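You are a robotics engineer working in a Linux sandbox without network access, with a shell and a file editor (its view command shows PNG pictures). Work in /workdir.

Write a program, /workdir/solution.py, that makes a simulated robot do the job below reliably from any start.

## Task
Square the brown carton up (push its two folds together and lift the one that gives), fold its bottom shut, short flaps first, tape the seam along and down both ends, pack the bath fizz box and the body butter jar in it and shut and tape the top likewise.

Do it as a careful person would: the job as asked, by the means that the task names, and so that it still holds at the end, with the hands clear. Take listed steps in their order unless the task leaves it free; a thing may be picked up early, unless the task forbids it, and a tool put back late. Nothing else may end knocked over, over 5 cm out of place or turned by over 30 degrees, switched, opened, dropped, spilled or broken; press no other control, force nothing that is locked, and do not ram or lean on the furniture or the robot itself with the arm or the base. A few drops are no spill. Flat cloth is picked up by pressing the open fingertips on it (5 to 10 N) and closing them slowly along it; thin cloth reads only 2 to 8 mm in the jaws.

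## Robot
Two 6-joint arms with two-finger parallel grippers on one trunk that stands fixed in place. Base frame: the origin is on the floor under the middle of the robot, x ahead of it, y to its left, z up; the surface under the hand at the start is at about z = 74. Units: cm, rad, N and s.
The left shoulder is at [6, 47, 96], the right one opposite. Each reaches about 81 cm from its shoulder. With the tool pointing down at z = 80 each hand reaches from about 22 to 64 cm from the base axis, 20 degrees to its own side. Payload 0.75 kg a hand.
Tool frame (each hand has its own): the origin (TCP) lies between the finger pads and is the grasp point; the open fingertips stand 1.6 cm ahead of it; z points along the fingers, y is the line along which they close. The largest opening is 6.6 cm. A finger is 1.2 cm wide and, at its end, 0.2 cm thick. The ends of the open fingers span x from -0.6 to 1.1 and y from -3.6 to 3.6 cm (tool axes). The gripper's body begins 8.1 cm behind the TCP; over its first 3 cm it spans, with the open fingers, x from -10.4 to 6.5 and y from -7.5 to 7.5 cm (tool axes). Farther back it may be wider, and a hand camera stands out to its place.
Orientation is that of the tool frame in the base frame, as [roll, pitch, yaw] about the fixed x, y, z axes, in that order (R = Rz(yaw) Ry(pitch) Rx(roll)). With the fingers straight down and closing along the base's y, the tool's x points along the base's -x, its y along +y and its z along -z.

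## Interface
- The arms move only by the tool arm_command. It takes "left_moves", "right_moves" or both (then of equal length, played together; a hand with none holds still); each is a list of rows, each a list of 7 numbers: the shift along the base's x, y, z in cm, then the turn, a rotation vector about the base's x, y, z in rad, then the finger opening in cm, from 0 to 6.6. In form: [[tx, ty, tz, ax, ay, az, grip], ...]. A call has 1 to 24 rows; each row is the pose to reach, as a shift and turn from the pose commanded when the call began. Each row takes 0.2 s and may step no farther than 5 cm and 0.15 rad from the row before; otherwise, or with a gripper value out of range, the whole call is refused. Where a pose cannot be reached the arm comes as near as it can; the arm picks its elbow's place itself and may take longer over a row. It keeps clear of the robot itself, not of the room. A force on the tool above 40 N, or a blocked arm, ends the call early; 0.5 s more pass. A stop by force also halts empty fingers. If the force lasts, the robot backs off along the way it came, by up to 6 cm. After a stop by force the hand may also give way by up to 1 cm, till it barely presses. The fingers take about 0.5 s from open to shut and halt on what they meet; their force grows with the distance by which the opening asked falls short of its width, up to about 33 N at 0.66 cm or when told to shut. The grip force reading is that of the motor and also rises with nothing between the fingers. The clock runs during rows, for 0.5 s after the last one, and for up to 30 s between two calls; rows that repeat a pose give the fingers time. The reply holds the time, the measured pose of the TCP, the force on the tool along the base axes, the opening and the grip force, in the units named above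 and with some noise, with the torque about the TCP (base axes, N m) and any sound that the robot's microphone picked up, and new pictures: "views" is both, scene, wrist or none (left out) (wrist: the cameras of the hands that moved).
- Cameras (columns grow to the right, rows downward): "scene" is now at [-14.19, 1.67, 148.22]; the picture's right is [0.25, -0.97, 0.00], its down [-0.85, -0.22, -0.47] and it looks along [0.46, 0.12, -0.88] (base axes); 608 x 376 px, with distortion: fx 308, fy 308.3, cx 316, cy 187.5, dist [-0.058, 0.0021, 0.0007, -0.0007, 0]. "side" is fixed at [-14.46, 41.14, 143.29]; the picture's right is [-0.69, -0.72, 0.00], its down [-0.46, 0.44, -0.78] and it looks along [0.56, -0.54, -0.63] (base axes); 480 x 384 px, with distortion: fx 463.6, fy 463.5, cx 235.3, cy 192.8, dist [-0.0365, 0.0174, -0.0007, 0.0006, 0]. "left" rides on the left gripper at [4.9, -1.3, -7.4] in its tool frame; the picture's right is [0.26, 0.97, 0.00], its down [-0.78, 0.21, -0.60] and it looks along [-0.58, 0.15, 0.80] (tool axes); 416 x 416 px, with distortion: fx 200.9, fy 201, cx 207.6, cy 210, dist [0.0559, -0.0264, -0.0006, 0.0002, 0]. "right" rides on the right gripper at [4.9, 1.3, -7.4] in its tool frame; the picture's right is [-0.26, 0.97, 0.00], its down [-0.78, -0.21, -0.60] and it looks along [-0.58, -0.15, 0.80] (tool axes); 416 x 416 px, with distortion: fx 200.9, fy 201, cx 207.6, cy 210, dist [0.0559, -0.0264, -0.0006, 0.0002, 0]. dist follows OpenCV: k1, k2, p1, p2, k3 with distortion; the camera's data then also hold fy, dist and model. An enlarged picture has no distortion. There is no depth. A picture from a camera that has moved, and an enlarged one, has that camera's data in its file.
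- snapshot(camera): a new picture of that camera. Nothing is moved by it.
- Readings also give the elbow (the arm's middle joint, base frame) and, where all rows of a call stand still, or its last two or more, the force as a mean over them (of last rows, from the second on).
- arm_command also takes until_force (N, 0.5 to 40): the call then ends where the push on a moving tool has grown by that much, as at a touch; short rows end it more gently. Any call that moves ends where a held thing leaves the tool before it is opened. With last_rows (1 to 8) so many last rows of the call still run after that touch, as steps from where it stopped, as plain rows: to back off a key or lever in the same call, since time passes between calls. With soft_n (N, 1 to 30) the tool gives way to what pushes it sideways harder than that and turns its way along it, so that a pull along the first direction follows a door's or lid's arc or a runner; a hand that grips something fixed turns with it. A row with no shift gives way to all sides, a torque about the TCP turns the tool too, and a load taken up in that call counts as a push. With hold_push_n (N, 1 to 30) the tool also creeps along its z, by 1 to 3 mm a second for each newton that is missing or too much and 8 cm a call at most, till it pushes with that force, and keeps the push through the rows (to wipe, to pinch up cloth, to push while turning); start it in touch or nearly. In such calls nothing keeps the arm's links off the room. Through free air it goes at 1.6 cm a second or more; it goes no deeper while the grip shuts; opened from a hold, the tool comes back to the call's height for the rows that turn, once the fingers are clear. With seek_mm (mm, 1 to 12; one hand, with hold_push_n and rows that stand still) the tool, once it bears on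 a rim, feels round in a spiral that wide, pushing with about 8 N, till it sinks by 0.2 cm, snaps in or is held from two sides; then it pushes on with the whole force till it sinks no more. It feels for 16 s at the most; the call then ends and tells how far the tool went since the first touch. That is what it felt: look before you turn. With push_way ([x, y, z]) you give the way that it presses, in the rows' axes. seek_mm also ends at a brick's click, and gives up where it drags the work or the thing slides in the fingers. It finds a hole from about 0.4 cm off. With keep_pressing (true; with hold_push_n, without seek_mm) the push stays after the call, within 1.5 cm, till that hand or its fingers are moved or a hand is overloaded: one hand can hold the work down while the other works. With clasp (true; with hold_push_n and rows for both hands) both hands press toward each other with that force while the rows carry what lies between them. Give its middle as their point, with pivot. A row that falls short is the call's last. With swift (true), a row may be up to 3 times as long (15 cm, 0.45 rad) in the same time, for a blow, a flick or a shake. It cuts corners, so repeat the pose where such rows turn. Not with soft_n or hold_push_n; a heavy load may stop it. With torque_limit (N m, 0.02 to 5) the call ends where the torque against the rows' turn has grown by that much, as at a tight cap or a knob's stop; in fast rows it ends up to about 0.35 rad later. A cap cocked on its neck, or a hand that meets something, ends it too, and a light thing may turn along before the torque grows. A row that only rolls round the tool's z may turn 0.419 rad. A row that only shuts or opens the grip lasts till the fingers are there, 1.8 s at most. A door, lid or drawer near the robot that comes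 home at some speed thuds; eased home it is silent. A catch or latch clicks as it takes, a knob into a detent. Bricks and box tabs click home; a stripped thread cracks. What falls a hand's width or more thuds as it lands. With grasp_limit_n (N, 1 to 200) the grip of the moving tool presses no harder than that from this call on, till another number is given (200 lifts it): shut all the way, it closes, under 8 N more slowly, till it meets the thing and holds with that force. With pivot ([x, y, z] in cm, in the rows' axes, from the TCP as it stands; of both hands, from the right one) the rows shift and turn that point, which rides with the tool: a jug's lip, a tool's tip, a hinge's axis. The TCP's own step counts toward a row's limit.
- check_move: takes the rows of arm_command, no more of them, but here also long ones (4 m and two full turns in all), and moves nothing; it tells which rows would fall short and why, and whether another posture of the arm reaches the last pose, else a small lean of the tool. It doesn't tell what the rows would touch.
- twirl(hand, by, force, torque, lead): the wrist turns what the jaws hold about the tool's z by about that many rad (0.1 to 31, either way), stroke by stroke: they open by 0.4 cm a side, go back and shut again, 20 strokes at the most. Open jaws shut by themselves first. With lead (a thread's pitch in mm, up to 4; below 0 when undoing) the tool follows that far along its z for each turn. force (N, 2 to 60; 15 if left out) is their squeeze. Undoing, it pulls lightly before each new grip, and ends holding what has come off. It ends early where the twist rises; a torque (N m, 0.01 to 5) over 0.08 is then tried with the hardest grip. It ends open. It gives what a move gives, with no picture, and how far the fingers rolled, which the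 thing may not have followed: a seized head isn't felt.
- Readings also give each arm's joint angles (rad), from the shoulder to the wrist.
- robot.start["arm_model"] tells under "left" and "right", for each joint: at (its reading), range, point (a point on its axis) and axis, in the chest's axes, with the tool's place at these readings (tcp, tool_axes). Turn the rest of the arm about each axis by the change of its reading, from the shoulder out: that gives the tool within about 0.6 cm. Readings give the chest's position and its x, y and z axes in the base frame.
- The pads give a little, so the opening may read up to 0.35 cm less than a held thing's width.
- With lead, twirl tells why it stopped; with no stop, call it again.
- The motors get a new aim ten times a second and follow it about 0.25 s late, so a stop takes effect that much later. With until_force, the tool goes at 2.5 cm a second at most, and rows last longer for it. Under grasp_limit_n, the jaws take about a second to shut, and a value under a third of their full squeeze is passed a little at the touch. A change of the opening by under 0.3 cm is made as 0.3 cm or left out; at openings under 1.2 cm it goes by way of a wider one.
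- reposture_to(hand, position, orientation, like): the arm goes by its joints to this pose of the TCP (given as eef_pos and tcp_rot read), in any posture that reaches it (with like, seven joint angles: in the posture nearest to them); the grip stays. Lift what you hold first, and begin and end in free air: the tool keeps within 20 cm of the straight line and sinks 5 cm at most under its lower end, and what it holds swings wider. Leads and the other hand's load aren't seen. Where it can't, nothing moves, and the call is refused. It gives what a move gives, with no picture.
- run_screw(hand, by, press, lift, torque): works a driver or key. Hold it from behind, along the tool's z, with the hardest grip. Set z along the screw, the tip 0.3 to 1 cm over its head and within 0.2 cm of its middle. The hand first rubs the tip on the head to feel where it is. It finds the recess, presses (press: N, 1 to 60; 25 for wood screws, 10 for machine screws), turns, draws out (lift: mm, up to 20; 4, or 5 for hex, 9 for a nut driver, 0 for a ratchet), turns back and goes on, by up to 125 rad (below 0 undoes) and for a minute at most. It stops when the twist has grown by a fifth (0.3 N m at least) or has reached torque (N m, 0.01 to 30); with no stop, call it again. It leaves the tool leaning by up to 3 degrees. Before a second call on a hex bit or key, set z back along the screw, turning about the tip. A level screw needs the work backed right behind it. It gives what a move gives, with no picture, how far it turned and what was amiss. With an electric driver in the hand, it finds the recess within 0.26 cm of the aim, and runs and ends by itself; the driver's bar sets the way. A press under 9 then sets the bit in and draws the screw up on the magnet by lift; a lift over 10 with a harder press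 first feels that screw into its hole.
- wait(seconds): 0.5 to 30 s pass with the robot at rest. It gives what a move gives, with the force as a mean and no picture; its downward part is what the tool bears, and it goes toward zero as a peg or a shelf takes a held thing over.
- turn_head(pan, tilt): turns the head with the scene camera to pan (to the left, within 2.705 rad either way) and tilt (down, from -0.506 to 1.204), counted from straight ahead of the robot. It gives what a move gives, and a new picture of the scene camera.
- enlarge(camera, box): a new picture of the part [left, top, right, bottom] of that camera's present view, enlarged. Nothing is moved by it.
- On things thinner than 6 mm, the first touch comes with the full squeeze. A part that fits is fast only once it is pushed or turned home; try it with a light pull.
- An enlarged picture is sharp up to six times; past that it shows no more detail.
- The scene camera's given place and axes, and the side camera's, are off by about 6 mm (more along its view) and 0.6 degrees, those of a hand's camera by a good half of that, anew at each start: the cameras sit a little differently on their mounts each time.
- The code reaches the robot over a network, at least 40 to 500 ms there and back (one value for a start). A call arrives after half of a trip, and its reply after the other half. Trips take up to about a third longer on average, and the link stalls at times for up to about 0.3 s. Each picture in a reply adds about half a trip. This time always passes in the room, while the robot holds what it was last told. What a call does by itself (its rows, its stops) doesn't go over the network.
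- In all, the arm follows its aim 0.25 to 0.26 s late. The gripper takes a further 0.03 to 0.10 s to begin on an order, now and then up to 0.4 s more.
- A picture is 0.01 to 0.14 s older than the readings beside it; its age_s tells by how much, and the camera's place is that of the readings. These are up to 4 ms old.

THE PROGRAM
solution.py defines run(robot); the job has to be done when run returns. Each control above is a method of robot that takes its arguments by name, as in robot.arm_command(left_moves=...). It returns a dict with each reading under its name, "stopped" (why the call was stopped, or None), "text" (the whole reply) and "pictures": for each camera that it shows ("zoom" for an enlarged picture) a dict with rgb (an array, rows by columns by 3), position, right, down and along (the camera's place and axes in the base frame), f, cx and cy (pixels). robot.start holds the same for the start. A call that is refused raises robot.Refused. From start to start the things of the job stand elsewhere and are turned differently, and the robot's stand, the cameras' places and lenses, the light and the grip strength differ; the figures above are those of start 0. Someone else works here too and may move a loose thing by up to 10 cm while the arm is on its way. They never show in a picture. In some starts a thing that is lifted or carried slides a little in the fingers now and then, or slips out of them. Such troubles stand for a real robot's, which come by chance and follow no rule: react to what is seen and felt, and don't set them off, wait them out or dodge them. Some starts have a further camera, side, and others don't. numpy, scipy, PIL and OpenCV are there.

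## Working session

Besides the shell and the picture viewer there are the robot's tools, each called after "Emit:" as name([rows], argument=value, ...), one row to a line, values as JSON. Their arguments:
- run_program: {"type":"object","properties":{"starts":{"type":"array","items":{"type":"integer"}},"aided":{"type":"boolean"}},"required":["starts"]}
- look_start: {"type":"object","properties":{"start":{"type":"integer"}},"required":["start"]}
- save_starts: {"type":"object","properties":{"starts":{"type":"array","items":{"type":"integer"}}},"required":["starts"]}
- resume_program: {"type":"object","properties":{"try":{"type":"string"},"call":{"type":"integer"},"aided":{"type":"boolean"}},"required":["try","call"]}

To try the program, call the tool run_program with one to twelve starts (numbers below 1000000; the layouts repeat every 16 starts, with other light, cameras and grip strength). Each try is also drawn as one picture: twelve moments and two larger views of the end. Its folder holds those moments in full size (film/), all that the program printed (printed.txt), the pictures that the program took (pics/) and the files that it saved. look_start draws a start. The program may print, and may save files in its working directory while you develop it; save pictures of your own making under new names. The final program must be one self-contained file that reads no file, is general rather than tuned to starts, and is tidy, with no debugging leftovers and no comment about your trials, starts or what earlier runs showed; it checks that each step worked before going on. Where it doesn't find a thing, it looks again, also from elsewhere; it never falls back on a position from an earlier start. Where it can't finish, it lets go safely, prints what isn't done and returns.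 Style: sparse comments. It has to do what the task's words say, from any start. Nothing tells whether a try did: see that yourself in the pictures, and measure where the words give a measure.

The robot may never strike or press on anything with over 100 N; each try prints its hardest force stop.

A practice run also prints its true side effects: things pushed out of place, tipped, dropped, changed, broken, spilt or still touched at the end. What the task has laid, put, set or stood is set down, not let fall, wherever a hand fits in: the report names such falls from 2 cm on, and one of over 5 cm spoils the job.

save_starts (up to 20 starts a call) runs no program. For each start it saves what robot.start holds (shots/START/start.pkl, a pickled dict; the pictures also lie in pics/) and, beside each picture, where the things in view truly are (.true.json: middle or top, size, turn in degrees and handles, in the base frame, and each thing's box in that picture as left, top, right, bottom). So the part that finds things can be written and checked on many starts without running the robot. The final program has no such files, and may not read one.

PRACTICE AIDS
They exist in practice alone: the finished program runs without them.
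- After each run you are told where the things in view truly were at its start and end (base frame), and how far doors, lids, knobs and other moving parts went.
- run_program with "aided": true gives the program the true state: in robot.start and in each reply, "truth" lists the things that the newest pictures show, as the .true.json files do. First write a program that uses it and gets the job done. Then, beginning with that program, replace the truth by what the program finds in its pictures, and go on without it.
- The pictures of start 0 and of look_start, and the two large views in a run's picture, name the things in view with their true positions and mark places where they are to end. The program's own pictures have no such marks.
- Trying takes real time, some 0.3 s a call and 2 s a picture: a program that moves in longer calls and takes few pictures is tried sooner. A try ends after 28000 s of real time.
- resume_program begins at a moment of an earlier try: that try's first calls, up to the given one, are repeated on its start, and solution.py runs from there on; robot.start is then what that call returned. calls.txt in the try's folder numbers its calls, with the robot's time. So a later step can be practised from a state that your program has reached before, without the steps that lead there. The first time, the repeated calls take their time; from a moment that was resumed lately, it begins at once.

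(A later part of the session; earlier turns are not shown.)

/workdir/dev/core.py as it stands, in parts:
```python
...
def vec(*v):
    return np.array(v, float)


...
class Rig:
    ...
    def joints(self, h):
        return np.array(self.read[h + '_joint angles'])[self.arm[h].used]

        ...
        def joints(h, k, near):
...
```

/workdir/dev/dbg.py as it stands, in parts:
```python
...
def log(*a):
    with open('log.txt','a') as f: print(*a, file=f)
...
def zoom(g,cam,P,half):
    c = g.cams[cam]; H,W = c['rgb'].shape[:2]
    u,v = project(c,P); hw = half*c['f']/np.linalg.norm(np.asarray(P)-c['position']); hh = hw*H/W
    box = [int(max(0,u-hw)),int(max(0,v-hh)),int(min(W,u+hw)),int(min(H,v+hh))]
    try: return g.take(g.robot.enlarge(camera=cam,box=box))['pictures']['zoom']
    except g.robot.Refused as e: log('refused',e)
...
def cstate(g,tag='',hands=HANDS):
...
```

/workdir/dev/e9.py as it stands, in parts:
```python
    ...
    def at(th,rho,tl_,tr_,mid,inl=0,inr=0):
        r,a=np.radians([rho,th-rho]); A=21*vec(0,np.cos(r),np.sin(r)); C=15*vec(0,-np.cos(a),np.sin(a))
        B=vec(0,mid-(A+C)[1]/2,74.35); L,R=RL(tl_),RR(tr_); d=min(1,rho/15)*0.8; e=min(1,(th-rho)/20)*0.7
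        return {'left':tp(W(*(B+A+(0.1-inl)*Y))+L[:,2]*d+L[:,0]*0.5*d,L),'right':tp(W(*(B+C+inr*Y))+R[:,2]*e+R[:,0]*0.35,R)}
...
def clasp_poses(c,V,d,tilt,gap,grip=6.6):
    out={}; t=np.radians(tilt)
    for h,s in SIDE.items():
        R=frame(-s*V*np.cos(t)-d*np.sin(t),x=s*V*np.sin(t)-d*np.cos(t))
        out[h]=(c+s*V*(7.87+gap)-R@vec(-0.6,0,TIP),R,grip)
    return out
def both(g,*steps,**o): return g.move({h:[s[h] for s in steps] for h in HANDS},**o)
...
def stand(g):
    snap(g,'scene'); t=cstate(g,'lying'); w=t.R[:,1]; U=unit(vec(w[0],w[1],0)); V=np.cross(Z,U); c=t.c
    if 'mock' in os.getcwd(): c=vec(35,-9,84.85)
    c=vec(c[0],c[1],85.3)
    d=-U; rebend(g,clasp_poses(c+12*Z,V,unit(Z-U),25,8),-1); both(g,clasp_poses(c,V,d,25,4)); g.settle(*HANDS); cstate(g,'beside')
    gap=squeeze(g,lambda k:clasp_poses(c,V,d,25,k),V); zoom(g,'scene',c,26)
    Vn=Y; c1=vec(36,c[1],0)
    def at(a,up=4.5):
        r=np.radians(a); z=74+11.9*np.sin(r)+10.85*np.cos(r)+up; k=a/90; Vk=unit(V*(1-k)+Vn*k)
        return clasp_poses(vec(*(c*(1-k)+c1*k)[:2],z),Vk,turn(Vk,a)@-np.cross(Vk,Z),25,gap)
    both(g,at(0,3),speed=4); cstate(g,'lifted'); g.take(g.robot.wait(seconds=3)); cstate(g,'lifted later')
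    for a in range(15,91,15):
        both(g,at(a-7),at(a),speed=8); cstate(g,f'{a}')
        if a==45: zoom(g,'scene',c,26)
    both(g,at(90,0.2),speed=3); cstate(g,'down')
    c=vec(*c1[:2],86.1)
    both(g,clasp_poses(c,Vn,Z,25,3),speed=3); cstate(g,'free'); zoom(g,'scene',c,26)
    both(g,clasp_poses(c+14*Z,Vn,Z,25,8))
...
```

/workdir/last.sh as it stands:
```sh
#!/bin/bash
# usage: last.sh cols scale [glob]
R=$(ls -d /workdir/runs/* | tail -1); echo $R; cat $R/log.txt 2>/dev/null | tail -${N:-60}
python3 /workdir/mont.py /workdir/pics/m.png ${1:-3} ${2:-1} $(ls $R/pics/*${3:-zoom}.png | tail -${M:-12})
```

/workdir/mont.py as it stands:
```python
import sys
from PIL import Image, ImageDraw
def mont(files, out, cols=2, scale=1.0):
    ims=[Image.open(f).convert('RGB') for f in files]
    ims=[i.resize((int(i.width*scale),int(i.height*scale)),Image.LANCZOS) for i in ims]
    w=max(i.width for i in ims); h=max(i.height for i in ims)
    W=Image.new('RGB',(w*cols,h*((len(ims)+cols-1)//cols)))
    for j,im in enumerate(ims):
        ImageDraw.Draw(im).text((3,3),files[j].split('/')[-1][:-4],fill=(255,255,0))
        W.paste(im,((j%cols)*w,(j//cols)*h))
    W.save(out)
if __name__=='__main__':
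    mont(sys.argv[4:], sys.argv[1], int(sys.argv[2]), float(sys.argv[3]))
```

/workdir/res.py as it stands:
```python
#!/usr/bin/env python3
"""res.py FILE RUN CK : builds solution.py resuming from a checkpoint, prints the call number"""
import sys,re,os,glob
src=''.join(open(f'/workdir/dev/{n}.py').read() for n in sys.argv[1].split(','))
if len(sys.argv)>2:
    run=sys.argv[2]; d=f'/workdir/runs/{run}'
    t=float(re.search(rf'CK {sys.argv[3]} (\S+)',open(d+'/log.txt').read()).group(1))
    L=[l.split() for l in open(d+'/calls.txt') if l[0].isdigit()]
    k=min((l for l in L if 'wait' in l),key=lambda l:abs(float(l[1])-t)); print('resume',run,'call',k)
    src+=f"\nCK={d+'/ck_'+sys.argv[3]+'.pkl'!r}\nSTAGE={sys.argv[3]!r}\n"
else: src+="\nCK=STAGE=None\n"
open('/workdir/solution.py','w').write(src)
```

```bash
cd /workdir; for r in runs/019_*; do echo $r; grep -v '^at\|^CK\|rebent\|beside' $r/log.txt | sed 's/B\[.*T\[[^]]*\]//' | cut -c1-170; done
```

```text
runs/019_start12
up t=17 c=35.2,-9.3,76.3 e1=0.05,-0.99,0.09 top=1.00,0.05,0.00 th=2  | l 34.8,8.3,74.7 e=0.6,0.6,0.3 F=-13,23,16 | r 36.4,-27.1,77.9 e=0.4,-0.8,-0.0 F=1,-13,-8 
up t=28 c=35.2,-9.0,76.3 e1=0.05,-0.99,0.09 top=1.00,0.05,0.00 th=2  | l 35.0,8.1,74.9 e=0.7,0.7,0.3 F=-12,26,19 | r 36.6,-26.9,77.9 e=0.5,-1.0,-0.1 F=-1,-15,-8 
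up t=40 c=35.3,-10.1,74.6 e1=0.05,-1.00,0.00 top=1.00,0.05,-0.00 th=2  | l 34.6,7.8,74.4 e=0.3,0.1,0.1 F=-7,9,6 | r 36.2,-25.2,78.3 e=0.1,0.4,0.1 F=-0,-1,-8 
up t=52 c=35.4,-10.8,76.1 e1=0.05,-1.00,0.09 top=1.00,0.05,0.00 th=2  | l 35.1,6.3,74.9 e=0.6,0.8,0.3 F=-14,28,16 | r 36.7,-28.7,77.6 e=0.4,-0.9,-0.2 F=-1,-14,-8 
held t=79 c=35.5,-11.4,74.6 e1=0.04,-1.00,0.00 top=1.00,0.04,0.00 th=2  | l 35.4,-3.5,92.8 e=0.4,0.2,0.2 F=-9,12,-2 | r 35.8,-17.5,87.6 e=0.0,0.3,0.2 F=-7,-4,2 
released t=90 c=35.5,-11.4,74.6 e1=0.05,-1.00,0.00 top=1.00,0.05,0.00 th=2  | l 35.4,2.9,94.9 e=0.4,0.3,0.5 F=10,-13,0 | r 35.8,-22.1,77.0 e=0.1,0.1,-0.0 F=8,3,-10 
lying t=90 c=35.5,-11.4,74.6 e1=0.05,-1.00,0.00 top=1.00,0.05,0.00 th=2  | l 35.4,2.9,94.9 e=0.4,0.3,0.5 F=10,-13,0 | r 35.8,-22.1,77.0 e=0.1,0.1,-0.0 F=8,3,-10 
lying t=91 c=35.5,-11.4,74.6 e1=0.05,-1.00,0.00 top=1.00,0.05,0.00 th=2  | l 35.4,2.9,94.9 e=0.4,0.3,0.5 F=11,-14,0 | r 35.8,-22.1,77.0 e=0.1,0.1,-0.0 F=8,3,-11 
squeeze -0.4 f=0 t=107 c=35.5,-11.4,74.6 e1=0.05,-1.00,0.00 top=1.00,0.05,0.00 th=2  | l 35.7,-3.8,84.9 e=-0.0,-0.1,-0.4 F=-4,8,7 | r 36.5,-19.1,85.2 e=0.1,0.0,-0.1 F=-4,
squeeze -0.7 f=1 t=108 c=35.5,-11.4,74.6 e1=0.05,-1.00,0.00 top=1.00,0.05,0.00 th=2  | l 35.6,-4.0,84.8 e=-0.1,-0.1,-0.5 F=-4,8,8 | r 36.5,-18.7,85.2 e=0.1,0.1,-0.1 F=-5,
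squeeze -1.0 f=1 t=109 c=35.5,-11.4,74.6 e1=0.05,-1.00,0.00 top=1.00,0.05,0.00 th=2  | l 35.6,-4.3,84.9 e=-0.1,-0.1,-0.4 F=-3,9,7 | r 36.4,-18.4,85.2 e=0.0,0.1,-0.1 F=-5,
squeeze -1.3 f=2 t=110 c=35.5,-11.4,74.6 e1=0.05,-1.00,0.00 top=1.00,0.05,0.00 th=2  | l 35.7,-4.7,84.9 e=-0.1,-0.1,-0.4 F=-5,9,7 | r 36.4,-18.1,85.2 e=0.0,0.1,-0.1 F=-6,
squeeze -1.6 f=1 t=111 c=35.5,-11.4,74.6 e1=0.05,-1.00,0.00 top=1.00,0.05,0.00 th=2  | l 35.7,-4.9,84.9 e=-0.1,-0.1,-0.4 F=-4,9,7 | r 36.2,-17.8,85.2 e=-0.1,0.1,-0.1 F=-5
squeeze -1.9 f=1 t=112 c=35.5,-11.4,74.6 e1=0.05,-1.00,0.00 top=1.00,0.05,0.00 th=2  | l 35.7,-5.3,84.8 e=-0.1,-0.1,-0.4 F=-4,9,7 | r 36.3,-17.6,85.2 e=-0.0,0.0,-0.1 F=-5
squeeze -2.2 f=2 t=113 c=35.5,-11.4,74.6 e1=0.05,-1.00,0.00 top=1.00,0.05,0.00 th=2  | l 35.7,-5.6,84.9 e=-0.1,-0.1,-0.4 F=-4,10,6 | r 36.3,-17.2,85.2 e=-0.1,0.1,-0.1 F=-
lifted t=115 c=35.5,-11.4,74.6 e1=0.05,-1.00,0.00 top=1.00,0.05,0.00 th=2  | l 35.5,-5.4,86.9 e=-0.3,0.1,-0.9 F=6,-8,-12 | r 35.8,-17.2,87.4 e=-0.5,0.1,-0.5 F=5,2,-12 
lifted later t=119 c=35.5,-11.4,74.6 e1=0.05,-1.00,0.00 top=1.00,0.05,0.00 th=2  | l 35.5,-5.4,86.9 e=-0.3,0.1,-0.9 F=5,-8,-11 | r 35.8,-17.2,87.4 e=-0.5,0.1,-0.5 F=4,3,-
15 t=120 c=35.5,-11.4,74.6 e1=0.05,-1.00,0.00 top=1.00,0.05,0.00 th=2  | l 35.9,-5.4,91.1 e=-0.0,0.0,-0.8 F=6,-10,-10 | r 35.9,-17.3,91.5 e=-0.4,0.0,-0.4 F=6,4,-10 
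30 t=122 c=35.5,-11.4,74.6 e1=0.05,-1.00,0.00 top=1.00,0.05,0.00 th=2  | l 36.1,-5.4,92.9 e=0.1,0.1,-0.6 F=-2,2,-9 | r 36.2,-17.3,93.3 e=-0.1,0.0,-0.3 F=-3,-1,-8 
45 t=124 c=35.5,-11.4,74.6 e1=0.05,-1.00,0.00 top=1.00,0.05,0.00 th=2  | l 36.2,-5.4,93.7 e=0.1,0.1,-0.5 F=-0,-1,-8 | r 36.1,-17.4,93.9 e=-0.1,-0.1,-0.3 F=-1,-2,-10 
60 t=126 c=35.5,-11.4,74.6 e1=0.05,-1.00,0.00 top=1.00,0.05,0.00 th=2  | l 36.1,-5.5,93.5 e=0.1,0.0,-0.2 F=-8,9,4 | r 36.0,-17.3,93.5 e=-0.2,0.0,-0.2 F=-10,-2,2 
75 t=127 c=35.5,-11.4,74.6 e1=0.05,-1.00,0.00 top=1.00,0.05,0.00 th=2  | l 36.3,-5.4,92.0 e=0.2,0.1,-0.3 F=-9,8,3 | r 35.9,-17.4,92.0 e=-0.2,-0.1,-0.3 F=-10,-2,2 
90 t=129 c=35.5,-11.4,74.6 e1=0.05,-1.00,0.00 top=1.00,0.05,0.00 th=2  | l 36.2,-5.4,89.5 e=0.2,0.1,-0.4 F=-9,8,4 | r 35.7,-17.5,89.7 e=-0.3,-0.1,-0.2 F=-9,-0,2 
down t=131 c=35.5,-11.4,74.6 e1=0.05,-1.00,0.00 top=1.00,0.05,0.00 th=2  | l 36.2,-5.3,85.2 e=0.2,0.1,-0.3 F=-1,2,5 | r 35.6,-17.5,85.4 e=-0.4,-0.2,-0.2 F=-2,-1,4 
free t=134 c=35.5,-11.4,74.6 e1=0.05,-1.00,0.00 top=1.00,0.05,0.00 th=2  | l 36.1,-0.3,85.3 e=0.1,-0.0,-0.2 F=9,-9,-8 | r 35.6,-22.5,85.4 e=-0.4,0.0,-0.2 F=10,3,-8 
standing t=136 c=35.5,-11.4,74.6 e1=0.05,-1.00,0.00 top=1.00,0.05,0.00 th=2  | l 36.1,4.9,99.8 e=0.1,0.2,0.2 F=-0,-0,-7 | r 35.8,-27.4,99.4 e=-0.2,0.1,-0.2 F=-1,1,-7 
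runs/019_start44
up t=15 c=35.2,-9.1,76.3 e1=0.05,-1.00,-0.00 top=1.00,0.05,-0.00 th=15  | l 34.7,8.5,74.4 e=0.5,0.7,-0.0 F=-12,22,13 | r 36.4,-26.9,77.9 e=0.4,-0.6,-0.1 F=-2,-10,-8 
held t=37 c=35.4,-8.7,90.5 e1=0.03,-0.50,-0.87 top=1.00,0.06,-0.00 th=135  | l 35.1,-1.4,92.3 e=0.4,0.4,-0.4 F=-9,18,2 | r 36.2,-16.1,88.2 e=0.7,-0.1,0.8 F=-9,-17,12 
released t=47 c=35.2,-6.6,84.5 e1=0.02,-0.24,-0.97 top=1.00,0.06,0.00 th=76  | l 34.9,4.5,94.6 e=0.2,0.0,0.1 F=10,-13,0 | r 35.4,-20.2,76.9 e=-0.1,0.1,-0.1 F=7,4,-10 
lying t=47 c=35.2,-6.6,84.5 e1=0.02,-0.24,-0.97 top=1.00,0.06,0.00 th=76  | l 34.9,4.5,94.6 e=0.2,0.0,0.1 F=10,-13,0 | r 35.4,-20.2,76.9 e=-0.1,0.1,-0.1 F=7,4,-10 
lying t=48 c=35.2,-6.6,84.5 e1=0.02,-0.24,-0.97 top=1.00,0.06,0.00 th=76  | l 34.9,4.5,94.6 e=0.2,0.1,0.1 F=11,-12,-0 | r 35.4,-20.2,76.9 e=-0.1,0.0,-0.1 F=7,4,-10 
squeeze -0.4 f=6 t=63 c=35.4,-6.8,84.7 e1=0.01,-0.16,-0.99 top=1.00,0.07,0.00 th=81  | l 35.3,1.3,85.1 e=0.1,0.1,-0.2 F=-3,10,8 | r 36.5,-14.6,85.1 e=0.2,-0.3,-0.2 F=-6,-
squeeze -0.7 f=6 t=64 c=35.5,-6.8,84.8 e1=0.00,-0.07,-1.00 top=1.00,0.07,-0.00 th=86  | l 35.4,1.0,85.2 e=0.1,0.1,-0.1 F=-5,10,8 | r 36.5,-14.2,85.1 e=0.3,-0.3,-0.2 F=-5,
squeeze -1.0 f=11 t=64 c=35.5,-6.7,84.8 e1=0.00,-0.01,-1.00 top=1.00,0.07,0.00 th=90  | l 35.5,0.8,85.2 e=0.2,0.2,-0.1 F=-6,15,10 | r 36.5,-14.1,85.1 e=0.3,-0.4,-0.2 F=-6
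squeeze -1.3 f=20 t=65 c=35.8,-6.8,84.9 e1=-0.00,-0.00,-1.00 top=1.00,0.07,-0.00 th=90  | l 35.7,0.7,85.2 e=0.4,0.5,-0.1 F=-7,18,11 | r 36.9,-14.1,85.1 e=0.6,-0.7,-0.2 F=
lifted t=67 c=35.3,-6.6,86.6 e1=-0.01,0.02,-1.00 top=1.00,0.05,-0.01 th=94  | l 35.4,0.9,86.5 e=0.1,0.7,-1.3 F=5,1,-13 | r 36.2,-13.8,87.1 e=0.0,-0.5,-0.7 F=4,-4,-12 
lifted later t=70 c=35.3,-6.6,86.6 e1=-0.01,0.01,-1.00 top=1.00,0.05,-0.01 th=94  | l 35.4,0.9,86.5 e=0.1,0.7,-1.3 F=5,1,-13 | r 36.2,-13.8,87.1 e=0.0,-0.5,-0.7 F=3,-4,-1
15 t=72 c=35.4,-6.6,90.9 e1=-0.27,-0.01,-0.96 top=0.96,0.01,-0.27 th=93  | l 35.8,1.0,90.6 e=0.3,0.7,-1.3 F=1,2,-13 | r 36.3,-14.0,91.3 e=0.0,-0.6,-0.6 F=7,-1,-12 
30 t=74 c=35.6,-6.5,92.9 e1=-0.50,-0.02,-0.86 top=0.86,-0.03,-0.50 th=93  | l 36.2,1.1,92.3 e=0.5,0.8,-1.3 F=-2,11,-11 | r 36.6,-14.1,93.0 e=0.3,-0.8,-0.5 F=-2,-12,-10 
45 t=75 c=33.0,-6.6,92.1 e1=-0.59,-0.04,-0.80 top=0.81,-0.02,-0.59 th=114  | l 35.8,0.5,93.6 e=0.1,0.3,-0.6 F=-1,3,-8 | r 36.3,-13.7,93.8 e=0.1,-0.3,-0.3 F=-1,-3,-8 
60 t=77 c=31.1,-6.6,91.9 e1=-0.49,-0.04,-0.87 top=0.87,0.00,-0.49 th=116  | l 35.8,0.4,93.4 e=-0.1,0.2,-0.3 F=-8,9,3 | r 36.1,-13.6,93.5 e=-0.1,-0.2,-0.3 F=-10,-5,3 
75 t=78 c=31.1,-6.6,92.0 e1=-0.49,-0.04,-0.87 top=0.87,0.00,-0.49 th=117  | l 35.8,0.4,91.9 e=-0.2,0.2,-0.3 F=-9,8,3 | r 36.0,-13.6,92.0 e=-0.1,-0.2,-0.3 F=-10,-4,1 
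90 t=80 c=31.1,-6.5,92.0 e1=-0.49,-0.05,-0.87 top=0.87,-0.00,-0.49 th=117  | l 35.8,0.4,89.4 e=-0.2,0.2,-0.4 F=-10,8,3 | r 35.9,-13.6,89.6 e=-0.1,-0.2,-0.3 F=-9,-5,3 
down t=82 c=31.7,-7.5,89.9 e1=-0.49,0.21,-0.85 top=0.87,0.11,-0.47 th=118  | l 35.7,0.6,85.0 e=-0.3,0.4,-0.6 F=-5,6,6 | r 35.8,-13.9,85.2 e=-0.2,-0.5,-0.3 F=-4,-4,4 
free t=84 c=30.9,-5.2,88.7 e1=-0.48,-0.01,-0.88 top=0.87,0.10,-0.48 th=93  | l 35.6,4.7,85.2 e=-0.4,0.2,-0.4 F=9,-8,-8 | r 35.6,-17.8,85.4 e=-0.4,-0.1,-0.2 F=9,5,-8 
standing t=86 c=30.9,-5.2,88.7 e1=-0.48,-0.01,-0.88 top=0.87,0.10,-0.48 th=93  | l 35.7,9.6,99.4 e=-0.2,0.1,-0.1 F=-2,-1,-8 | r 35.7,-22.8,99.4 e=-0.3,-0.1,-0.1 F=-1,1,-8
runs/019_start60
up t=16 c=35.3,-9.3,76.2 e1=0.05,-1.00,-0.00 top=1.00,0.05,0.00 th=14  | l 34.5,8.3,74.4 e=0.3,0.6,-0.0 F=-13,22,14 | r 36.4,-27.1,77.7 e=0.4,-0.7,-0.2 F=-2,-11,-7 
held t=40 c=35.7,-8.9,90.5 e1=0.03,-0.49,-0.87 top=1.00,0.06,-0.00 th=135  | l 35.2,-1.6,92.4 e=0.5,0.3,-0.3 F=-7,17,3 | r 36.3,-16.3,88.2 e=0.8,-0.2,0.8 F=-8,-18,14 
released t=50 c=35.8,-6.4,84.4 e1=0.02,-0.28,-0.96 top=1.00,0.07,-0.00 th=74  | l 34.8,4.3,94.5 e=0.1,-0.0,0.0 F=11,-12,-0 | r 35.4,-20.4,76.9 e=-0.0,0.0,-0.2 F=8,3,-10 
lying t=50 c=35.8,-6.4,84.4 e1=0.02,-0.28,-0.96 top=1.00,0.07,-0.00 th=74  | l 34.8,4.3,94.5 e=0.1,-0.0,0.0 F=11,-12,-0 | r 35.4,-20.4,76.9 e=-0.0,0.0,-0.2 F=8,3,-10 
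lying t=52 c=35.8,-6.4,84.4 e1=0.02,-0.28,-0.96 top=1.00,0.07,-0.00 th=74  | l 34.8,4.3,94.5 e=0.1,-0.0,0.0 F=11,-12,1 | r 35.4,-20.4,76.9 e=-0.0,0.0,-0.2 F=8,4,-10 
squeeze -0.4 f=10 t=68 c=36.1,-6.7,84.7 e1=0.01,-0.17,-0.99 top=1.00,0.07,-0.00 th=80  | l 36.0,1.5,84.9 e=0.1,0.1,-0.3 F=-6,11,9 | r 37.0,-14.5,85.1 e=0.2,-0.4,-0.2 F=-5
squeeze -0.7 f=6 t=69 c=36.1,-6.6,84.8 e1=0.01,-0.09,-1.00 top=1.00,0.08,-0.00 th=85  | l 36.0,1.2,84.9 e=0.2,0.2,-0.4 F=-4,9,8 | r 37.1,-14.2,85.2 e=0.3,-0.4,-0.1 F=-5,-
squeeze -1.0 f=12 t=70 c=36.2,-6.6,84.8 e1=0.00,-0.01,-1.00 top=1.00,0.07,-0.00 th=90  | l 36.1,0.9,85.0 e=0.2,0.2,-0.3 F=-5,12,9 | r 37.1,-13.9,85.1 e=0.3,-0.5,-0.1 F=-5
squeeze -1.3 f=22 t=71 c=36.4,-6.6,84.9 e1=-0.00,-0.00,-1.00 top=1.00,0.08,-0.00 th=90  | l 36.3,0.9,85.0 e=0.4,0.5,-0.3 F=-6,17,11 | r 37.4,-13.9,85.1 e=0.6,-0.7,-0.2 F=
lifted t=73 c=36.0,-6.5,86.6 e1=-0.01,0.02,-1.00 top=1.00,0.06,-0.01 th=92  | l 36.0,1.1,86.4 e=0.1,0.6,-1.4 F=4,0,-12 | r 36.8,-13.7,87.0 e=0.0,-0.5,-0.8 F=6,-5,-13 
lifted later t=77 c=35.9,-6.5,86.5 e1=-0.01,0.02,-1.00 top=1.00,0.06,-0.01 th=92  | l 35.9,1.1,86.4 e=0.1,0.6,-1.4 F=4,-1,-12 | r 36.8,-13.7,87.0 e=0.0,-0.6,-0.8 F=5,-4,-
15 t=79 c=35.9,-6.4,90.8 e1=-0.26,-0.00,-0.96 top=0.96,0.01,-0.26 th=92  | l 36.3,1.2,90.4 e=0.3,0.8,-1.4 F=3,1,-11 | r 36.7,-13.8,91.1 e=-0.0,-0.6,-0.8 F=7,-3,-10 
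30 t=80 c=36.1,-6.3,92.9 e1=-0.50,-0.02,-0.86 top=0.86,-0.02,-0.50 th=92  | l 36.6,1.3,92.1 e=0.5,0.8,-1.4 F=-2,11,-10 | r 37.0,-13.9,92.9 e=0.3,-0.7,-0.7 F=-2,-11,-10 
45 t=82 c=33.2,-6.5,91.6 e1=-0.44,-0.04,-0.90 top=0.90,-0.01,-0.44 th=114  | l 36.2,0.6,93.5 e=0.1,0.2,-0.7 F=-1,2,-10 | r 36.6,-13.6,93.6 e=0.1,-0.3,-0.6 F=-1,-3,-11 
60 t=84 c=33.1,-6.5,91.6 e1=-0.42,-0.05,-0.91 top=0.91,-0.05,-0.42 th=115  | l 36.2,0.7,93.3 e=0.1,0.2,-0.4 F=-8,9,3 | r 36.2,-13.5,93.4 e=-0.2,-0.3,-0.4 F=-9,-6,3 
75 t=86 c=33.2,-6.4,91.8 e1=-0.42,-0.04,-0.91 top=0.91,-0.04,-0.42 th=116  | l 36.0,0.6,91.8 e=0.0,0.2,-0.4 F=-9,9,2 | r 35.9,-13.4,91.9 e=-0.3,-0.2,-0.3 F=-7,-5,3 
90 t=87 c=30.4,-5.7,86.8 e1=0.00,0.21,-0.98 top=1.00,-0.02,0.00 th=120  | l 36.0,0.6,89.5 e=0.0,0.2,-0.3 F=-9,9,3 | r 35.7,-13.6,89.4 e=-0.2,-0.3,-0.5 F=-9,-6,3 
down t=90 c=30.4,-6.5,86.2 e1=0.01,0.28,-0.96 top=1.00,-0.02,0.00 th=120  | l 35.9,0.8,85.0 e=-0.0,0.3,-0.5 F=-2,4,5 | r 35.7,-13.7,85.1 e=-0.3,-0.4,-0.4 F=-3,-3,4 
free t=92 c=30.4,-4.6,84.8 e1=0.00,0.07,-1.00 top=1.00,-0.02,0.00 th=94  | l 35.7,4.8,85.2 e=-0.3,0.1,-0.3 F=8,-7,-9 | r 35.6,-17.6,85.3 e=-0.3,-0.1,-0.3 F=10,5,-8 
standing t=95 c=30.4,-4.6,84.8 e1=0.00,0.07,-1.00 top=1.00,-0.02,0.00 th=94  | l 36.0,9.7,99.4 e=0.0,0.0,-0.2 F=-0,-1,-7 | r 35.7,-22.7,99.3 e=-0.3,-0.2,-0.3 F=0,1,-8 
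```

```bash
cd /workdir; cp dev/e9.py dev/e10.py; python3 - <<'E'
s=open('/workdir/dev/e10.py').read()
a=s.index("    both(g,at(0,3),speed=4)"); b=s.index("    both(g,at(90,0.2)")
s=s[:a]+'''    both(g,at(0,3),speed=4); cstate(g,'lifted')
    for a in (10,20,26,30,32,34,36,38,40,42,44,46):
        both(g,at(a),speed=8); t=cstate(g,f'{a}'); log('     ',g.joints('left').round(2),g.joints('right').round(2),g.read['left_ft_torque'],g.read['right_ft_torque'])
        if a>=30: zoom(g,'scene',vec(36,-7,93),17)
        if t.th>108: break
    return
'''+s[b:]
open('/workdir/dev/e10.py','w').write(s)
E
./res.py core,dbg,e10 019_start44 lying; python3 dev/mock.py 12
```

```text
resume 019_start44 call ['28', '47.9', 's', 'wait']
calls 69 clock 85
left qmin [ 0.46  0.1   1.36 -0.65 -1.35 -1.55] qmax [1.02 0.78 2.31 0.73 1.36 0.35]
right qmin [ 0.1  -0.01  1.21 -1.46 -1.59 -2.68] qmax [1.04 0.69 2.55 1.64 1.61 0.94]
```

Emit:
resume_program(try="019_start44", call=28, aided=true)

```text
start 44: the program ran to its end; ended at 79 s after 32 calls; force stops 0; side effects: order carton is still touched; order carton back is still touched; picture: runs/020_start44/film.png
truly, at the start (base frame, cm): brown carton middle [34.7, -1.9, 74.2], turned -87.0 degrees; bath fizz box middle [46.5, 24.7, 77.4], turned -86.0 degrees; brown carton inside top [31.0, -2.1, 81.8], turned -87.0 degrees; body butter jar middle [37.4, 24.5, 77.6], turned -89.0 degrees; brown carton left wall middle [34.6, 1.1, 74.8], turned to 2.0 degrees (shut 90.0, open 0.0); order board middle [41.7, 24.6, 74.4], turned -89.0 degrees; brown carton left top flap middle [42.3, 1.5, 74.8], turned to 0.0 degrees (shut 90.0, open 0.0); brown carton left bottom flap middle [26.9, 0.6, 74.8], turned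 to 0.0 degrees (shut 90.0, open 0.0); brown carton front top flap middle [42.9, -1.5, 74.2], turned to 0.0 degrees (shut 90.0, open 0.0); brown carton front bottom flap middle [26.6, -2.4, 74.2], turned to 0.0 degrees (shut 90.0, open 0.0); brown carton back wall middle [35.6, -16.9, 75.1], turned to 178.0 degrees (shut 90.0, open 0.0); brown carton back top flap middle [43.7, -16.5, 75.1], turned to 0.0 degrees (shut 90.0, open 0.0); brown carton back bottom flap middle [27.4, -17.4, 75.1], turned to 0.0 degrees (shut 90.0, open 0.0); brown carton right wall middle [35.7, -19.9, 74.4], turned to 2.0 degrees (shut 90.0, open 0.0); brown carton right top flap middle [43.5, -19.5, 74.4], turned to -0.0 degrees (shut 90.0, open 0.0); brown carton right bottom flap middle [28.0, -20.3, 74.4], turned to -0.0 degrees (shut 90.0, open 0.0)
truly, at the end (base frame, cm): brown carton middle [31.9, 0.5, 89.3], turned -176.0 degrees; bath fizz box middle [46.5, 24.7, 77.4], turned -86.0 degrees; brown carton inside top [28.9, -7.0, 92.0], turned -176.0 degrees; body butter jar middle [37.4, 24.5, 77.6], turned -89.0 degrees; brown carton back wall middle [35.1, -13.6, 94.5], turned to 69.0 degrees (shut 90.0, open 0.0); brown carton back top flap middle [41.5, -14.0, 89.5], turned to 0.0 degrees (shut 90.0, open 0.0); brown carton back bottom flap middle [28.6, -13.3, 99.4], turned to 0.0 degrees (shut 90.0, open 0.0); brown carton front top flap middle [38.4, 0.2, 84.4], turned to -0.0 degrees (shut 90.0, open 0.0); brown carton front bottom flap middle [25.4, 0.8, 94.3], turned to -0.0 degrees (shut 90.0, open 0.0); brown carton left wall middle [39.9, -6.1, 100.4], turned to 111.0 degrees (shut 90.0, open 0.0); brown carton left top flap middle [46.1, -6.4, 95.7], turned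 to 0.0 degrees (shut 90.0, open 0.0); brown carton left bottom flap middle [33.8, -5.8, 105.1], turned to 0.0 degrees (shut 90.0, open 0.0); brown carton right wall middle [27.0, -7.1, 83.4], turned to 111.0 degrees (shut 90.0, open 0.0); brown carton right top flap middle [33.2, -7.4, 78.8], turned to 1.0 degrees (shut 90.0, open 0.0); brown carton right bottom flap middle [20.9, -6.8, 88.1], turned to 0.2 degrees (shut 90.0, open 0.0); order board middle [41.7, 24.6, 74.4], turned -89.0 degrees
truly, parts that move: brown carton left wall turns from 90 (shut) to 0 (open) degrees: 2 at the start, 2 to 135 on the way, 111 at the end; brown carton left top flap turns from 90 (shut) to 0 (open) degrees: 0 at the start, 0 to 0 on the way, 0 at the end; brown carton left bottom flap turns from 90 (shut) to 0 (open) degrees: 0 at the start, 0 to 0 on the way, 0 at the end; brown carton front top flap turns from 90 (shut) to 0 (open) degrees: 0 at the start, 0 to 0 on the way, -0 at the end; brown carton front bottom flap turns from 90 (shut) to 0 (open) degrees: 0 at the start, 0 to 0 on the way, -0 at the end; brown carton back wall turns from 90 (shut) to 0 (open) degrees: 178 at the start, 45 to 178 on the way, 69 at the end; brown carton back top flap turns from 90 (shut) to 0 (open) degrees: 0 at the start, 0 to 0 on the way, 0 at the end; brown carton back bottom flap turns from 90 (shut) to 0 (open) degrees: 0 at the start, 0 to 0 on the way, 0 at the end
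```

```bash
cd /workdir; N=30 ./last.sh 3 1 | sed 's/B\[.*T\[[^]]*\]//'
```

```text
/workdir/runs/020_start44
lying t=48 c=35.2,-6.6,84.5 e1=0.02,-0.24,-0.97 top=1.00,0.06,0.00 th=76  | l 34.9,4.5,94.6 e=0.2,0.0,0.1 F=11,-12,-0 | r 35.4,-20.2,76.9 e=-0.0,0.0,-0.1 F=7,5,-10 
rebent t=56 c=35.2,-6.6,84.5 e1=0.02,-0.24,-0.97 top=1.00,0.07,0.00 th=76  | l 34.6,9.5,95.3 e=-0.0,0.0,0.0 F=8,-9,-4 | r 36.8,-22.6,95.9 e=-0.0,0.1,0.0 F=10,3,-5 
beside t=60 c=35.2,-6.6,84.5 e1=0.02,-0.24,-0.97 top=1.00,0.06,0.00 th=76  | l 34.7,5.7,84.8 e=-0.2,0.1,-0.5 F=3,-3,-9 | r 36.4,-18.7,85.2 e=-0.2,-0.1,-0.1 F=3,2,4 
squeeze -0.4 f=7 t=63 c=35.5,-6.8,84.7 e1=0.01,-0.15,-0.99 top=1.00,0.07,0.00 th=81  | l 35.4,1.3,85.2 e=0.1,0.2,-0.1 F=-5,10,7 | r 36.5,-14.5,85.0 e=0.3,-0.2,-0.3 F=-6,-8,8 
squeeze -0.7 f=6 t=64 c=35.5,-6.8,84.8 e1=0.00,-0.06,-1.00 top=1.00,0.07,0.00 th=87  | l 35.4,1.0,85.2 e=0.1,0.1,-0.1 F=-5,10,7 | r 36.5,-14.2,85.1 e=0.3,-0.3,-0.2 F=-5,-8,8 
squeeze -1.0 f=12 t=64 c=35.5,-6.7,84.8 e1=0.00,-0.01,-1.00 top=1.00,0.07,0.00 th=90  | l 35.5,0.8,85.2 e=0.2,0.3,-0.1 F=-6,14,9 | r 36.5,-14.0,85.1 e=0.3,-0.4,-0.2 F=-6,-10,9 
squeeze -1.3 f=20 t=65 c=35.8,-6.7,84.9 e1=-0.00,-0.01,-1.00 top=1.00,0.08,-0.00 th=90  | l 35.7,0.8,85.2 e=0.4,0.5,-0.1 F=-7,18,10 | r 36.8,-14.0,85.0 e=0.6,-0.7,-0.2 F=-6,-14,9 
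lifted t=67 c=35.3,-6.6,86.6 e1=-0.01,0.02,-1.00 top=1.00,0.07,-0.01 th=93  | l 35.4,0.9,86.6 e=0.0,0.6,-1.2 F=5,0,-14 | r 36.4,-13.9,87.0 e=0.2,-0.5,-0.8 F=5,-5,-13 
10 t=68 c=35.3,-6.5,90.1 e1=-0.18,0.00,-0.98 top=0.98,0.02,-0.18 th=93  | l 35.7,1.0,89.9 e=0.3,0.7,-1.2 F=5,-3,-11 | r 36.3,-13.9,90.4 e=0.0,-0.5,-0.7 F=7,-3,-12 
      [ 0.95  0.52  2.16 -0.14 -1.01 -1.36] [ 0.53  0.41  2.45 -0.69 -1.25 -1.23] [-0.01, -0.1, 0.12] [0.08, -0.1, -0.01]
20 t=69 c=35.5,-6.5,91.7 e1=-0.34,-0.01,-0.94 top=0.94,0.01,-0.34 th=93  | l 35.9,1.1,91.3 e=0.4,0.8,-1.2 F=-3,9,-10 | r 36.5,-14.0,91.9 e=0.3,-0.6,-0.6 F=-3,-9,-10 
      [ 0.93  0.44  2.16 -0.2  -0.86 -1.16] [ 0.53  0.3   2.44 -0.76 -1.1  -0.98] [0.0, -0.07, 0.01] [0.06, -0.16, 0.07]
26 t=70 c=35.5,-6.5,92.5 e1=-0.44,-0.02,-0.90 top=0.90,-0.01,-0.44 th=93  | l 36.0,1.1,92.0 e=0.4,0.8,-1.2 F=-2,10,-10 | r 36.6,-14.0,92.6 e=0.3,-0.6,-0.6 F=-3,-9,-10 
      [ 0.92  0.39  2.14 -0.27 -0.76 -1.01] [ 0.52  0.24  2.43 -0.81 -1.02 -0.82] [0.03, -0.07, -0.06] [0.06, -0.11, 0.12]
30 t=71 c=35.6,-6.5,92.8 e1=-0.50,-0.02,-0.86 top=0.86,-0.02,-0.50 th=92  | l 36.2,1.1,92.2 e=0.5,0.8,-1.3 F=-3,11,-11 | r 36.6,-14.1,92.8 e=0.3,-0.7,-0.7 F=-4,-10,-10 
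      [ 0.9   0.38  2.13 -0.34 -0.71 -0.9 ] [ 0.52  0.21  2.42 -0.85 -0.97 -0.72] [0.0, -0.11, -0.15] [0.04, -0.13, 0.18]
32 t=72 c=35.6,-6.4,93.0 e1=-0.53,-0.02,-0.85 top=0.85,-0.03,-0.53 th=92  | l 36.2,1.2,92.4 e=0.5,0.9,-1.3 F=-2,11,-11 | r 36.6,-14.1,93.0 e=0.4,-0.7,-0.7 F=-3,-11,-10 
      [ 0.9   0.36  2.13 -0.35 -0.68 -0.85] [ 0.52  0.2   2.41 -0.88 -0.95 -0.66] [0.0, -0.12, -0.1] [0.06, -0.1, 0.21]
34 t=73 c=35.6,-6.4,93.2 e1=-0.56,-0.02,-0.83 top=0.83,-0.04,-0.56 th=92  | l 36.2,1.2,92.4 e=0.5,0.9,-1.3 F=-2,10,-11 | r 36.6,-14.1,93.1 e=0.3,-0.7,-0.7 F=-2,-11,-10 
      [ 0.9   0.36  2.12 -0.38 -0.66 -0.8 ] [ 0.52  0.19  2.41 -0.91 -0.93 -0.6 ] [-0.05, -0.1, -0.15] [0.08, -0.09, 0.26]
36 t=74 c=35.6,-6.4,93.3 e1=-0.59,-0.03,-0.81 top=0.81,-0.04,-0.59 th=92  | l 36.2,1.2,92.6 e=0.5,0.9,-1.3 F=-3,11,-11 | r 36.6,-14.1,93.3 e=0.3,-0.7,-0.7 F=-2,-11,-10 
      [ 0.89  0.35  2.12 -0.42 -0.65 -0.73] [ 0.51  0.18  2.4  -0.93 -0.92 -0.55] [-0.01, -0.12, -0.15] [0.1, -0.06, 0.26]
38 t=75 c=35.6,-6.5,93.5 e1=-0.62,-0.02,-0.79 top=0.79,-0.04,-0.62 th=92  | l 36.2,1.1,92.7 e=0.5,0.9,-1.2 F=-2,10,-11 | r 36.6,-14.2,93.3 e=0.4,-0.8,-0.7 F=-2,-10,-9 
      [ 0.88  0.34  2.11 -0.48 -0.62 -0.65] [ 0.51  0.17  2.4  -0.96 -0.9  -0.48] [-0.03, -0.1, -0.19] [0.07, -0.08, 0.26]
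40 t=76 c=35.1,-6.6,92.6 e1=-0.64,0.02,-0.77 top=0.76,-0.09,-0.64 th=104  | l 36.2,1.1,93.0 e=0.5,0.8,-1.1 F=-0,8,-10 | r 36.6,-14.0,93.5 e=0.4,-0.6,-0.6 F=-1,-8,-9 
      [ 0.88  0.34  2.1  -0.51 -0.61 -0.6 ] [ 0.51  0.16  2.39 -0.98 -0.89 -0.42] [0.0, -0.06, -0.18] [0.21, -0.07, 0.18]
42 t=77 c=33.6,-6.6,91.9 e1=-0.61,-0.04,-0.79 top=0.79,-0.05,-0.61 th=111  | l 36.0,0.7,93.5 e=0.2,0.5,-0.6 F=-1,3,-9 | r 36.4,-13.8,93.6 e=0.2,-0.4,-0.6 F=-1,-4,-9 
      [ 0.88  0.33  2.09 -0.55 -0.6  -0.53] [ 0.51  0.16  2.38 -1.01 -0.88 -0.36] [-0.24, -0.03, -0.04] [0.31, -0.06, 0.14]
standing t=77 c=33.6,-6.6,91.9 e1=-0.61,-0.04,-0.79 top=0.79,-0.05,-0.61 th=111  | l 36.0,0.7,93.5 e=0.2,0.5,-0.6 F=-1,3,-9 | r 36.4,-13.8,93.6 e=0.2,-0.4,-0.6 F=-1,-4,-9 
CK standing 79.1
```

View /workdir/pics/m.png

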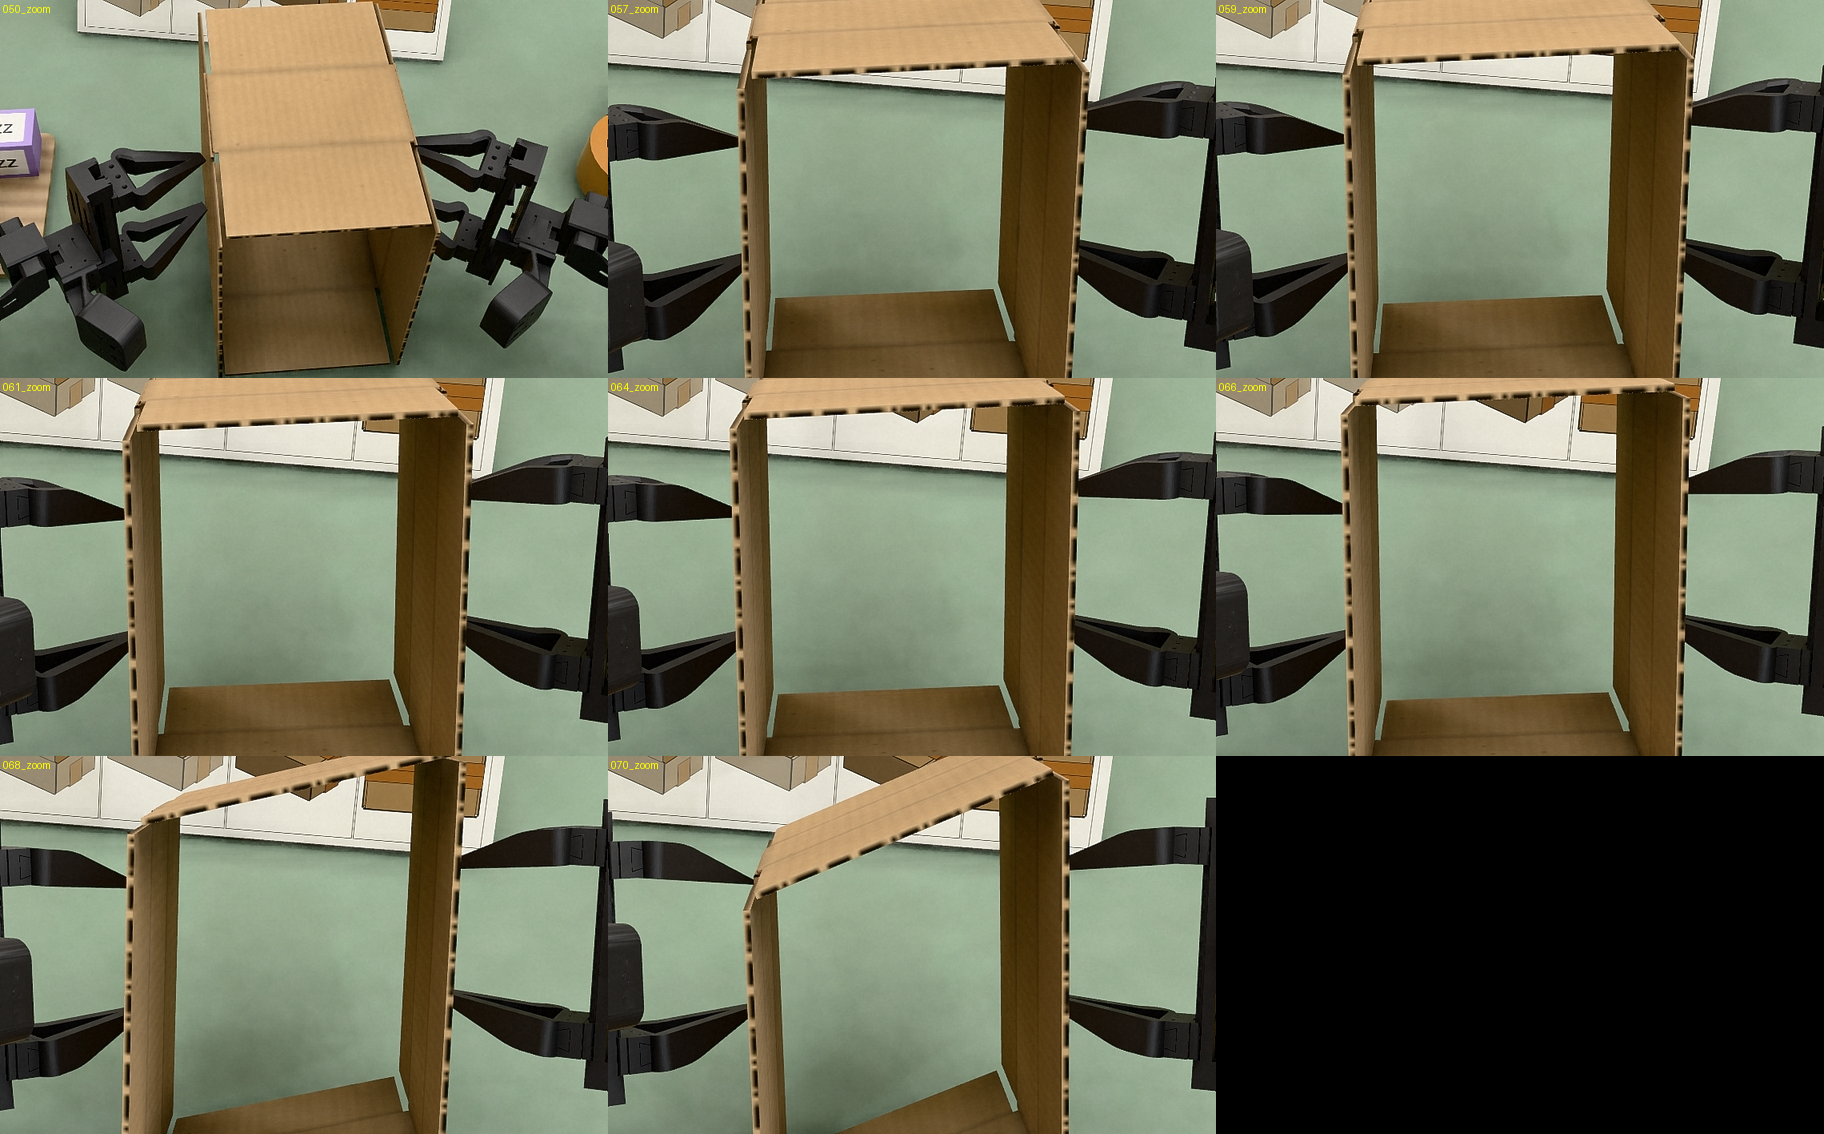

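```bash
cd /workdir; python3 - <<'E'
s=open('/workdir/dev/e10.py').read()
a=s.index("    for a in (10,20,26"); b=s.index("    return\n    both(g,at(90,0.2)")
s=s[:a]+'''    for dx,dz in ((0,5),(0,7),(0,9),(0,11),(0,13),(0,15),(-4,15),(0,12),(4,8),(0,4),(0,12)):
        both(g,clasp_poses(c+vec(dx,0,dz),V,d,25,gap),speed=8); t=cstate(g,f'{dx} {dz}')
        if t.th>108: break
'''+s[b:]
open('/workdir/dev/e10.py','w').write(s)
E
./res.py core,dbg,e10 019_start44 lying; python3 dev/mock.py 12
```

```text
resume 019_start44 call ['28', '47.9', 's', 'wait']
calls 59 clock 86
left qmin [ 0.46  0.1   1.36 -0.65 -1.35 -1.61] qmax [1.12 0.78 2.31 0.73 1.36 0.35]
right qmin [ 0.1  -0.02  1.21 -1.46 -1.59 -2.68] qmax [1.04 0.69 2.62 1.64 1.61 0.94]
```

Emit:
resume_program(try="019_start44", call=28, aided=true)

```text
start 44: the program ran to its end; ended at 81 s after 25 calls; force stops 0; side effects: order carton is still touched; order carton back is still touched; picture: runs/021_start44/film.png
truly, at the start (base frame, cm): brown carton middle [34.7, -1.9, 74.2], turned -87.0 degrees; bath fizz box middle [46.5, 24.7, 77.4], turned -86.0 degrees; brown carton inside top [31.0, -2.1, 81.8], turned -87.0 degrees; body butter jar middle [37.4, 24.5, 77.6], turned -89.0 degrees; brown carton left wall middle [34.6, 1.1, 74.8], turned to 2.0 degrees (shut 90.0, open 0.0); order board middle [41.7, 24.6, 74.4], turned -89.0 degrees; brown carton left top flap middle [42.3, 1.5, 74.8], turned to 0.0 degrees (shut 90.0, open 0.0); brown carton left bottom flap middle [26.9, 0.6, 74.8], turned to 0.0 degrees (shut 90.0, open 0.0); brown carton front top flap middle [42.9, -1.5, 74.2], turned to 0.0 degrees (shut 90.0, open 0.0); brown carton front bottom flap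 middle [26.6, -2.4, 74.2], turned to 0.0 degrees (shut 90.0, open 0.0); brown carton back wall middle [35.6, -16.9, 75.1], turned to 178.0 degrees (shut 90.0, open 0.0); brown carton back top flap middle [43.7, -16.5, 75.1], turned to 0.0 degrees (shut 90.0, open 0.0); brown carton back bottom flap middle [27.4, -17.4, 75.1], turned to 0.0 degrees (shut 90.0, open 0.0); brown carton right wall middle [35.7, -19.9, 74.4], turned to 2.0 degrees (shut 90.0, open 0.0); brown carton right top flap middle [43.5, -19.5, 74.4], turned to -0.0 degrees (shut 90.0, open 0.0); brown carton right bottom flap middle [28.0, -20.3, 74.4], turned to -0.0 degrees (shut 90.0, open 0.0)
truly, at the end (base frame, cm): brown carton middle [34.8, 1.0, 96.0], turned 134.0 degrees; bath fizz box middle [46.5, 24.7, 77.4], turned -86.0 degrees; brown carton inside top [31.5, -6.9, 96.0], turned 134.0 degrees; body butter jar middle [37.4, 24.5, 77.6], turned -89.0 degrees; brown carton back wall middle [35.6, -14.3, 96.5], turned to 87.7 degrees (shut 90.0, open 0.0); brown carton back top flap middle [43.8, -13.9, 96.5], turned to 0.0 degrees (shut 90.0, open 0.0); brown carton front top flap middle [42.9, 1.4, 96.0], turned to -0.0 degrees (shut 90.0, open 0.0); brown carton front bottom flap middle [26.7, 0.6, 96.0], turned to -0.0 degrees (shut 90.0, open 0.0); brown carton back bottom flap middle [27.5, -14.8, 96.6], turned to 0.0 degrees (shut 90.0, open 0.0); brown carton left wall middle [35.3, -6.7, 106.9], turned to 92.3 degrees (shut 90.0, open 0.0); brown carton right wall middle [35.2, -6.6, 85.6], turned to 92.3 degrees (shut 90.0, open 0.0); brown carton left top flap middle [43.0, -6.3, 106.9], turned to 0.0 degrees (shut 90.0, open 0.0); brown carton left bottom flap middle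 [27.5, -7.1, 107.0], turned to 0.0 degrees (shut 90.0, open 0.0); brown carton right top flap middle [42.9, -6.2, 85.6], turned to 0.5 degrees (shut 90.0, open 0.0); brown carton right bottom flap middle [27.4, -7.0, 85.6], turned to 0.2 degrees (shut 90.0, open 0.0); order board middle [41.7, 24.6, 74.4], turned -89.0 degrees
truly, parts that move: brown carton left wall turns from 90 (shut) to 0 (open) degrees: 2 at the start, 2 to 93.6 on the way, 92.3 at the end; brown carton left top flap turns from 90 (shut) to 0 (open) degrees: 0 at the start, 0 to 0 on the way, 0 at the end; brown carton left bottom flap turns from 90 (shut) to 0 (open) degrees: 0 at the start, 0 to 0 on the way, 0 at the end; brown carton front top flap turns from 90 (shut) to 0 (open) degrees: 0 at the start, 0 to 0 on the way, -0 at the end; brown carton front bottom flap turns from 90 (shut) to 0 (open) degrees: 0 at the start, 0 to 0 on the way, -0 at the end; brown carton back wall turns from 90 (shut) to 0 (open) degrees: 178 at the start, 86.4 to 178 on the way, 87.7 at the end; brown carton back top flap turns from 90 (shut) to 0 (open) degrees: 0 at the start, 0 to 0 on the way, 0 at the end; brown carton back bottom flap turns from 90 (shut) to 0 (open) degrees: 0 at the start, 0 to 0 on the way, 0 at the end
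```

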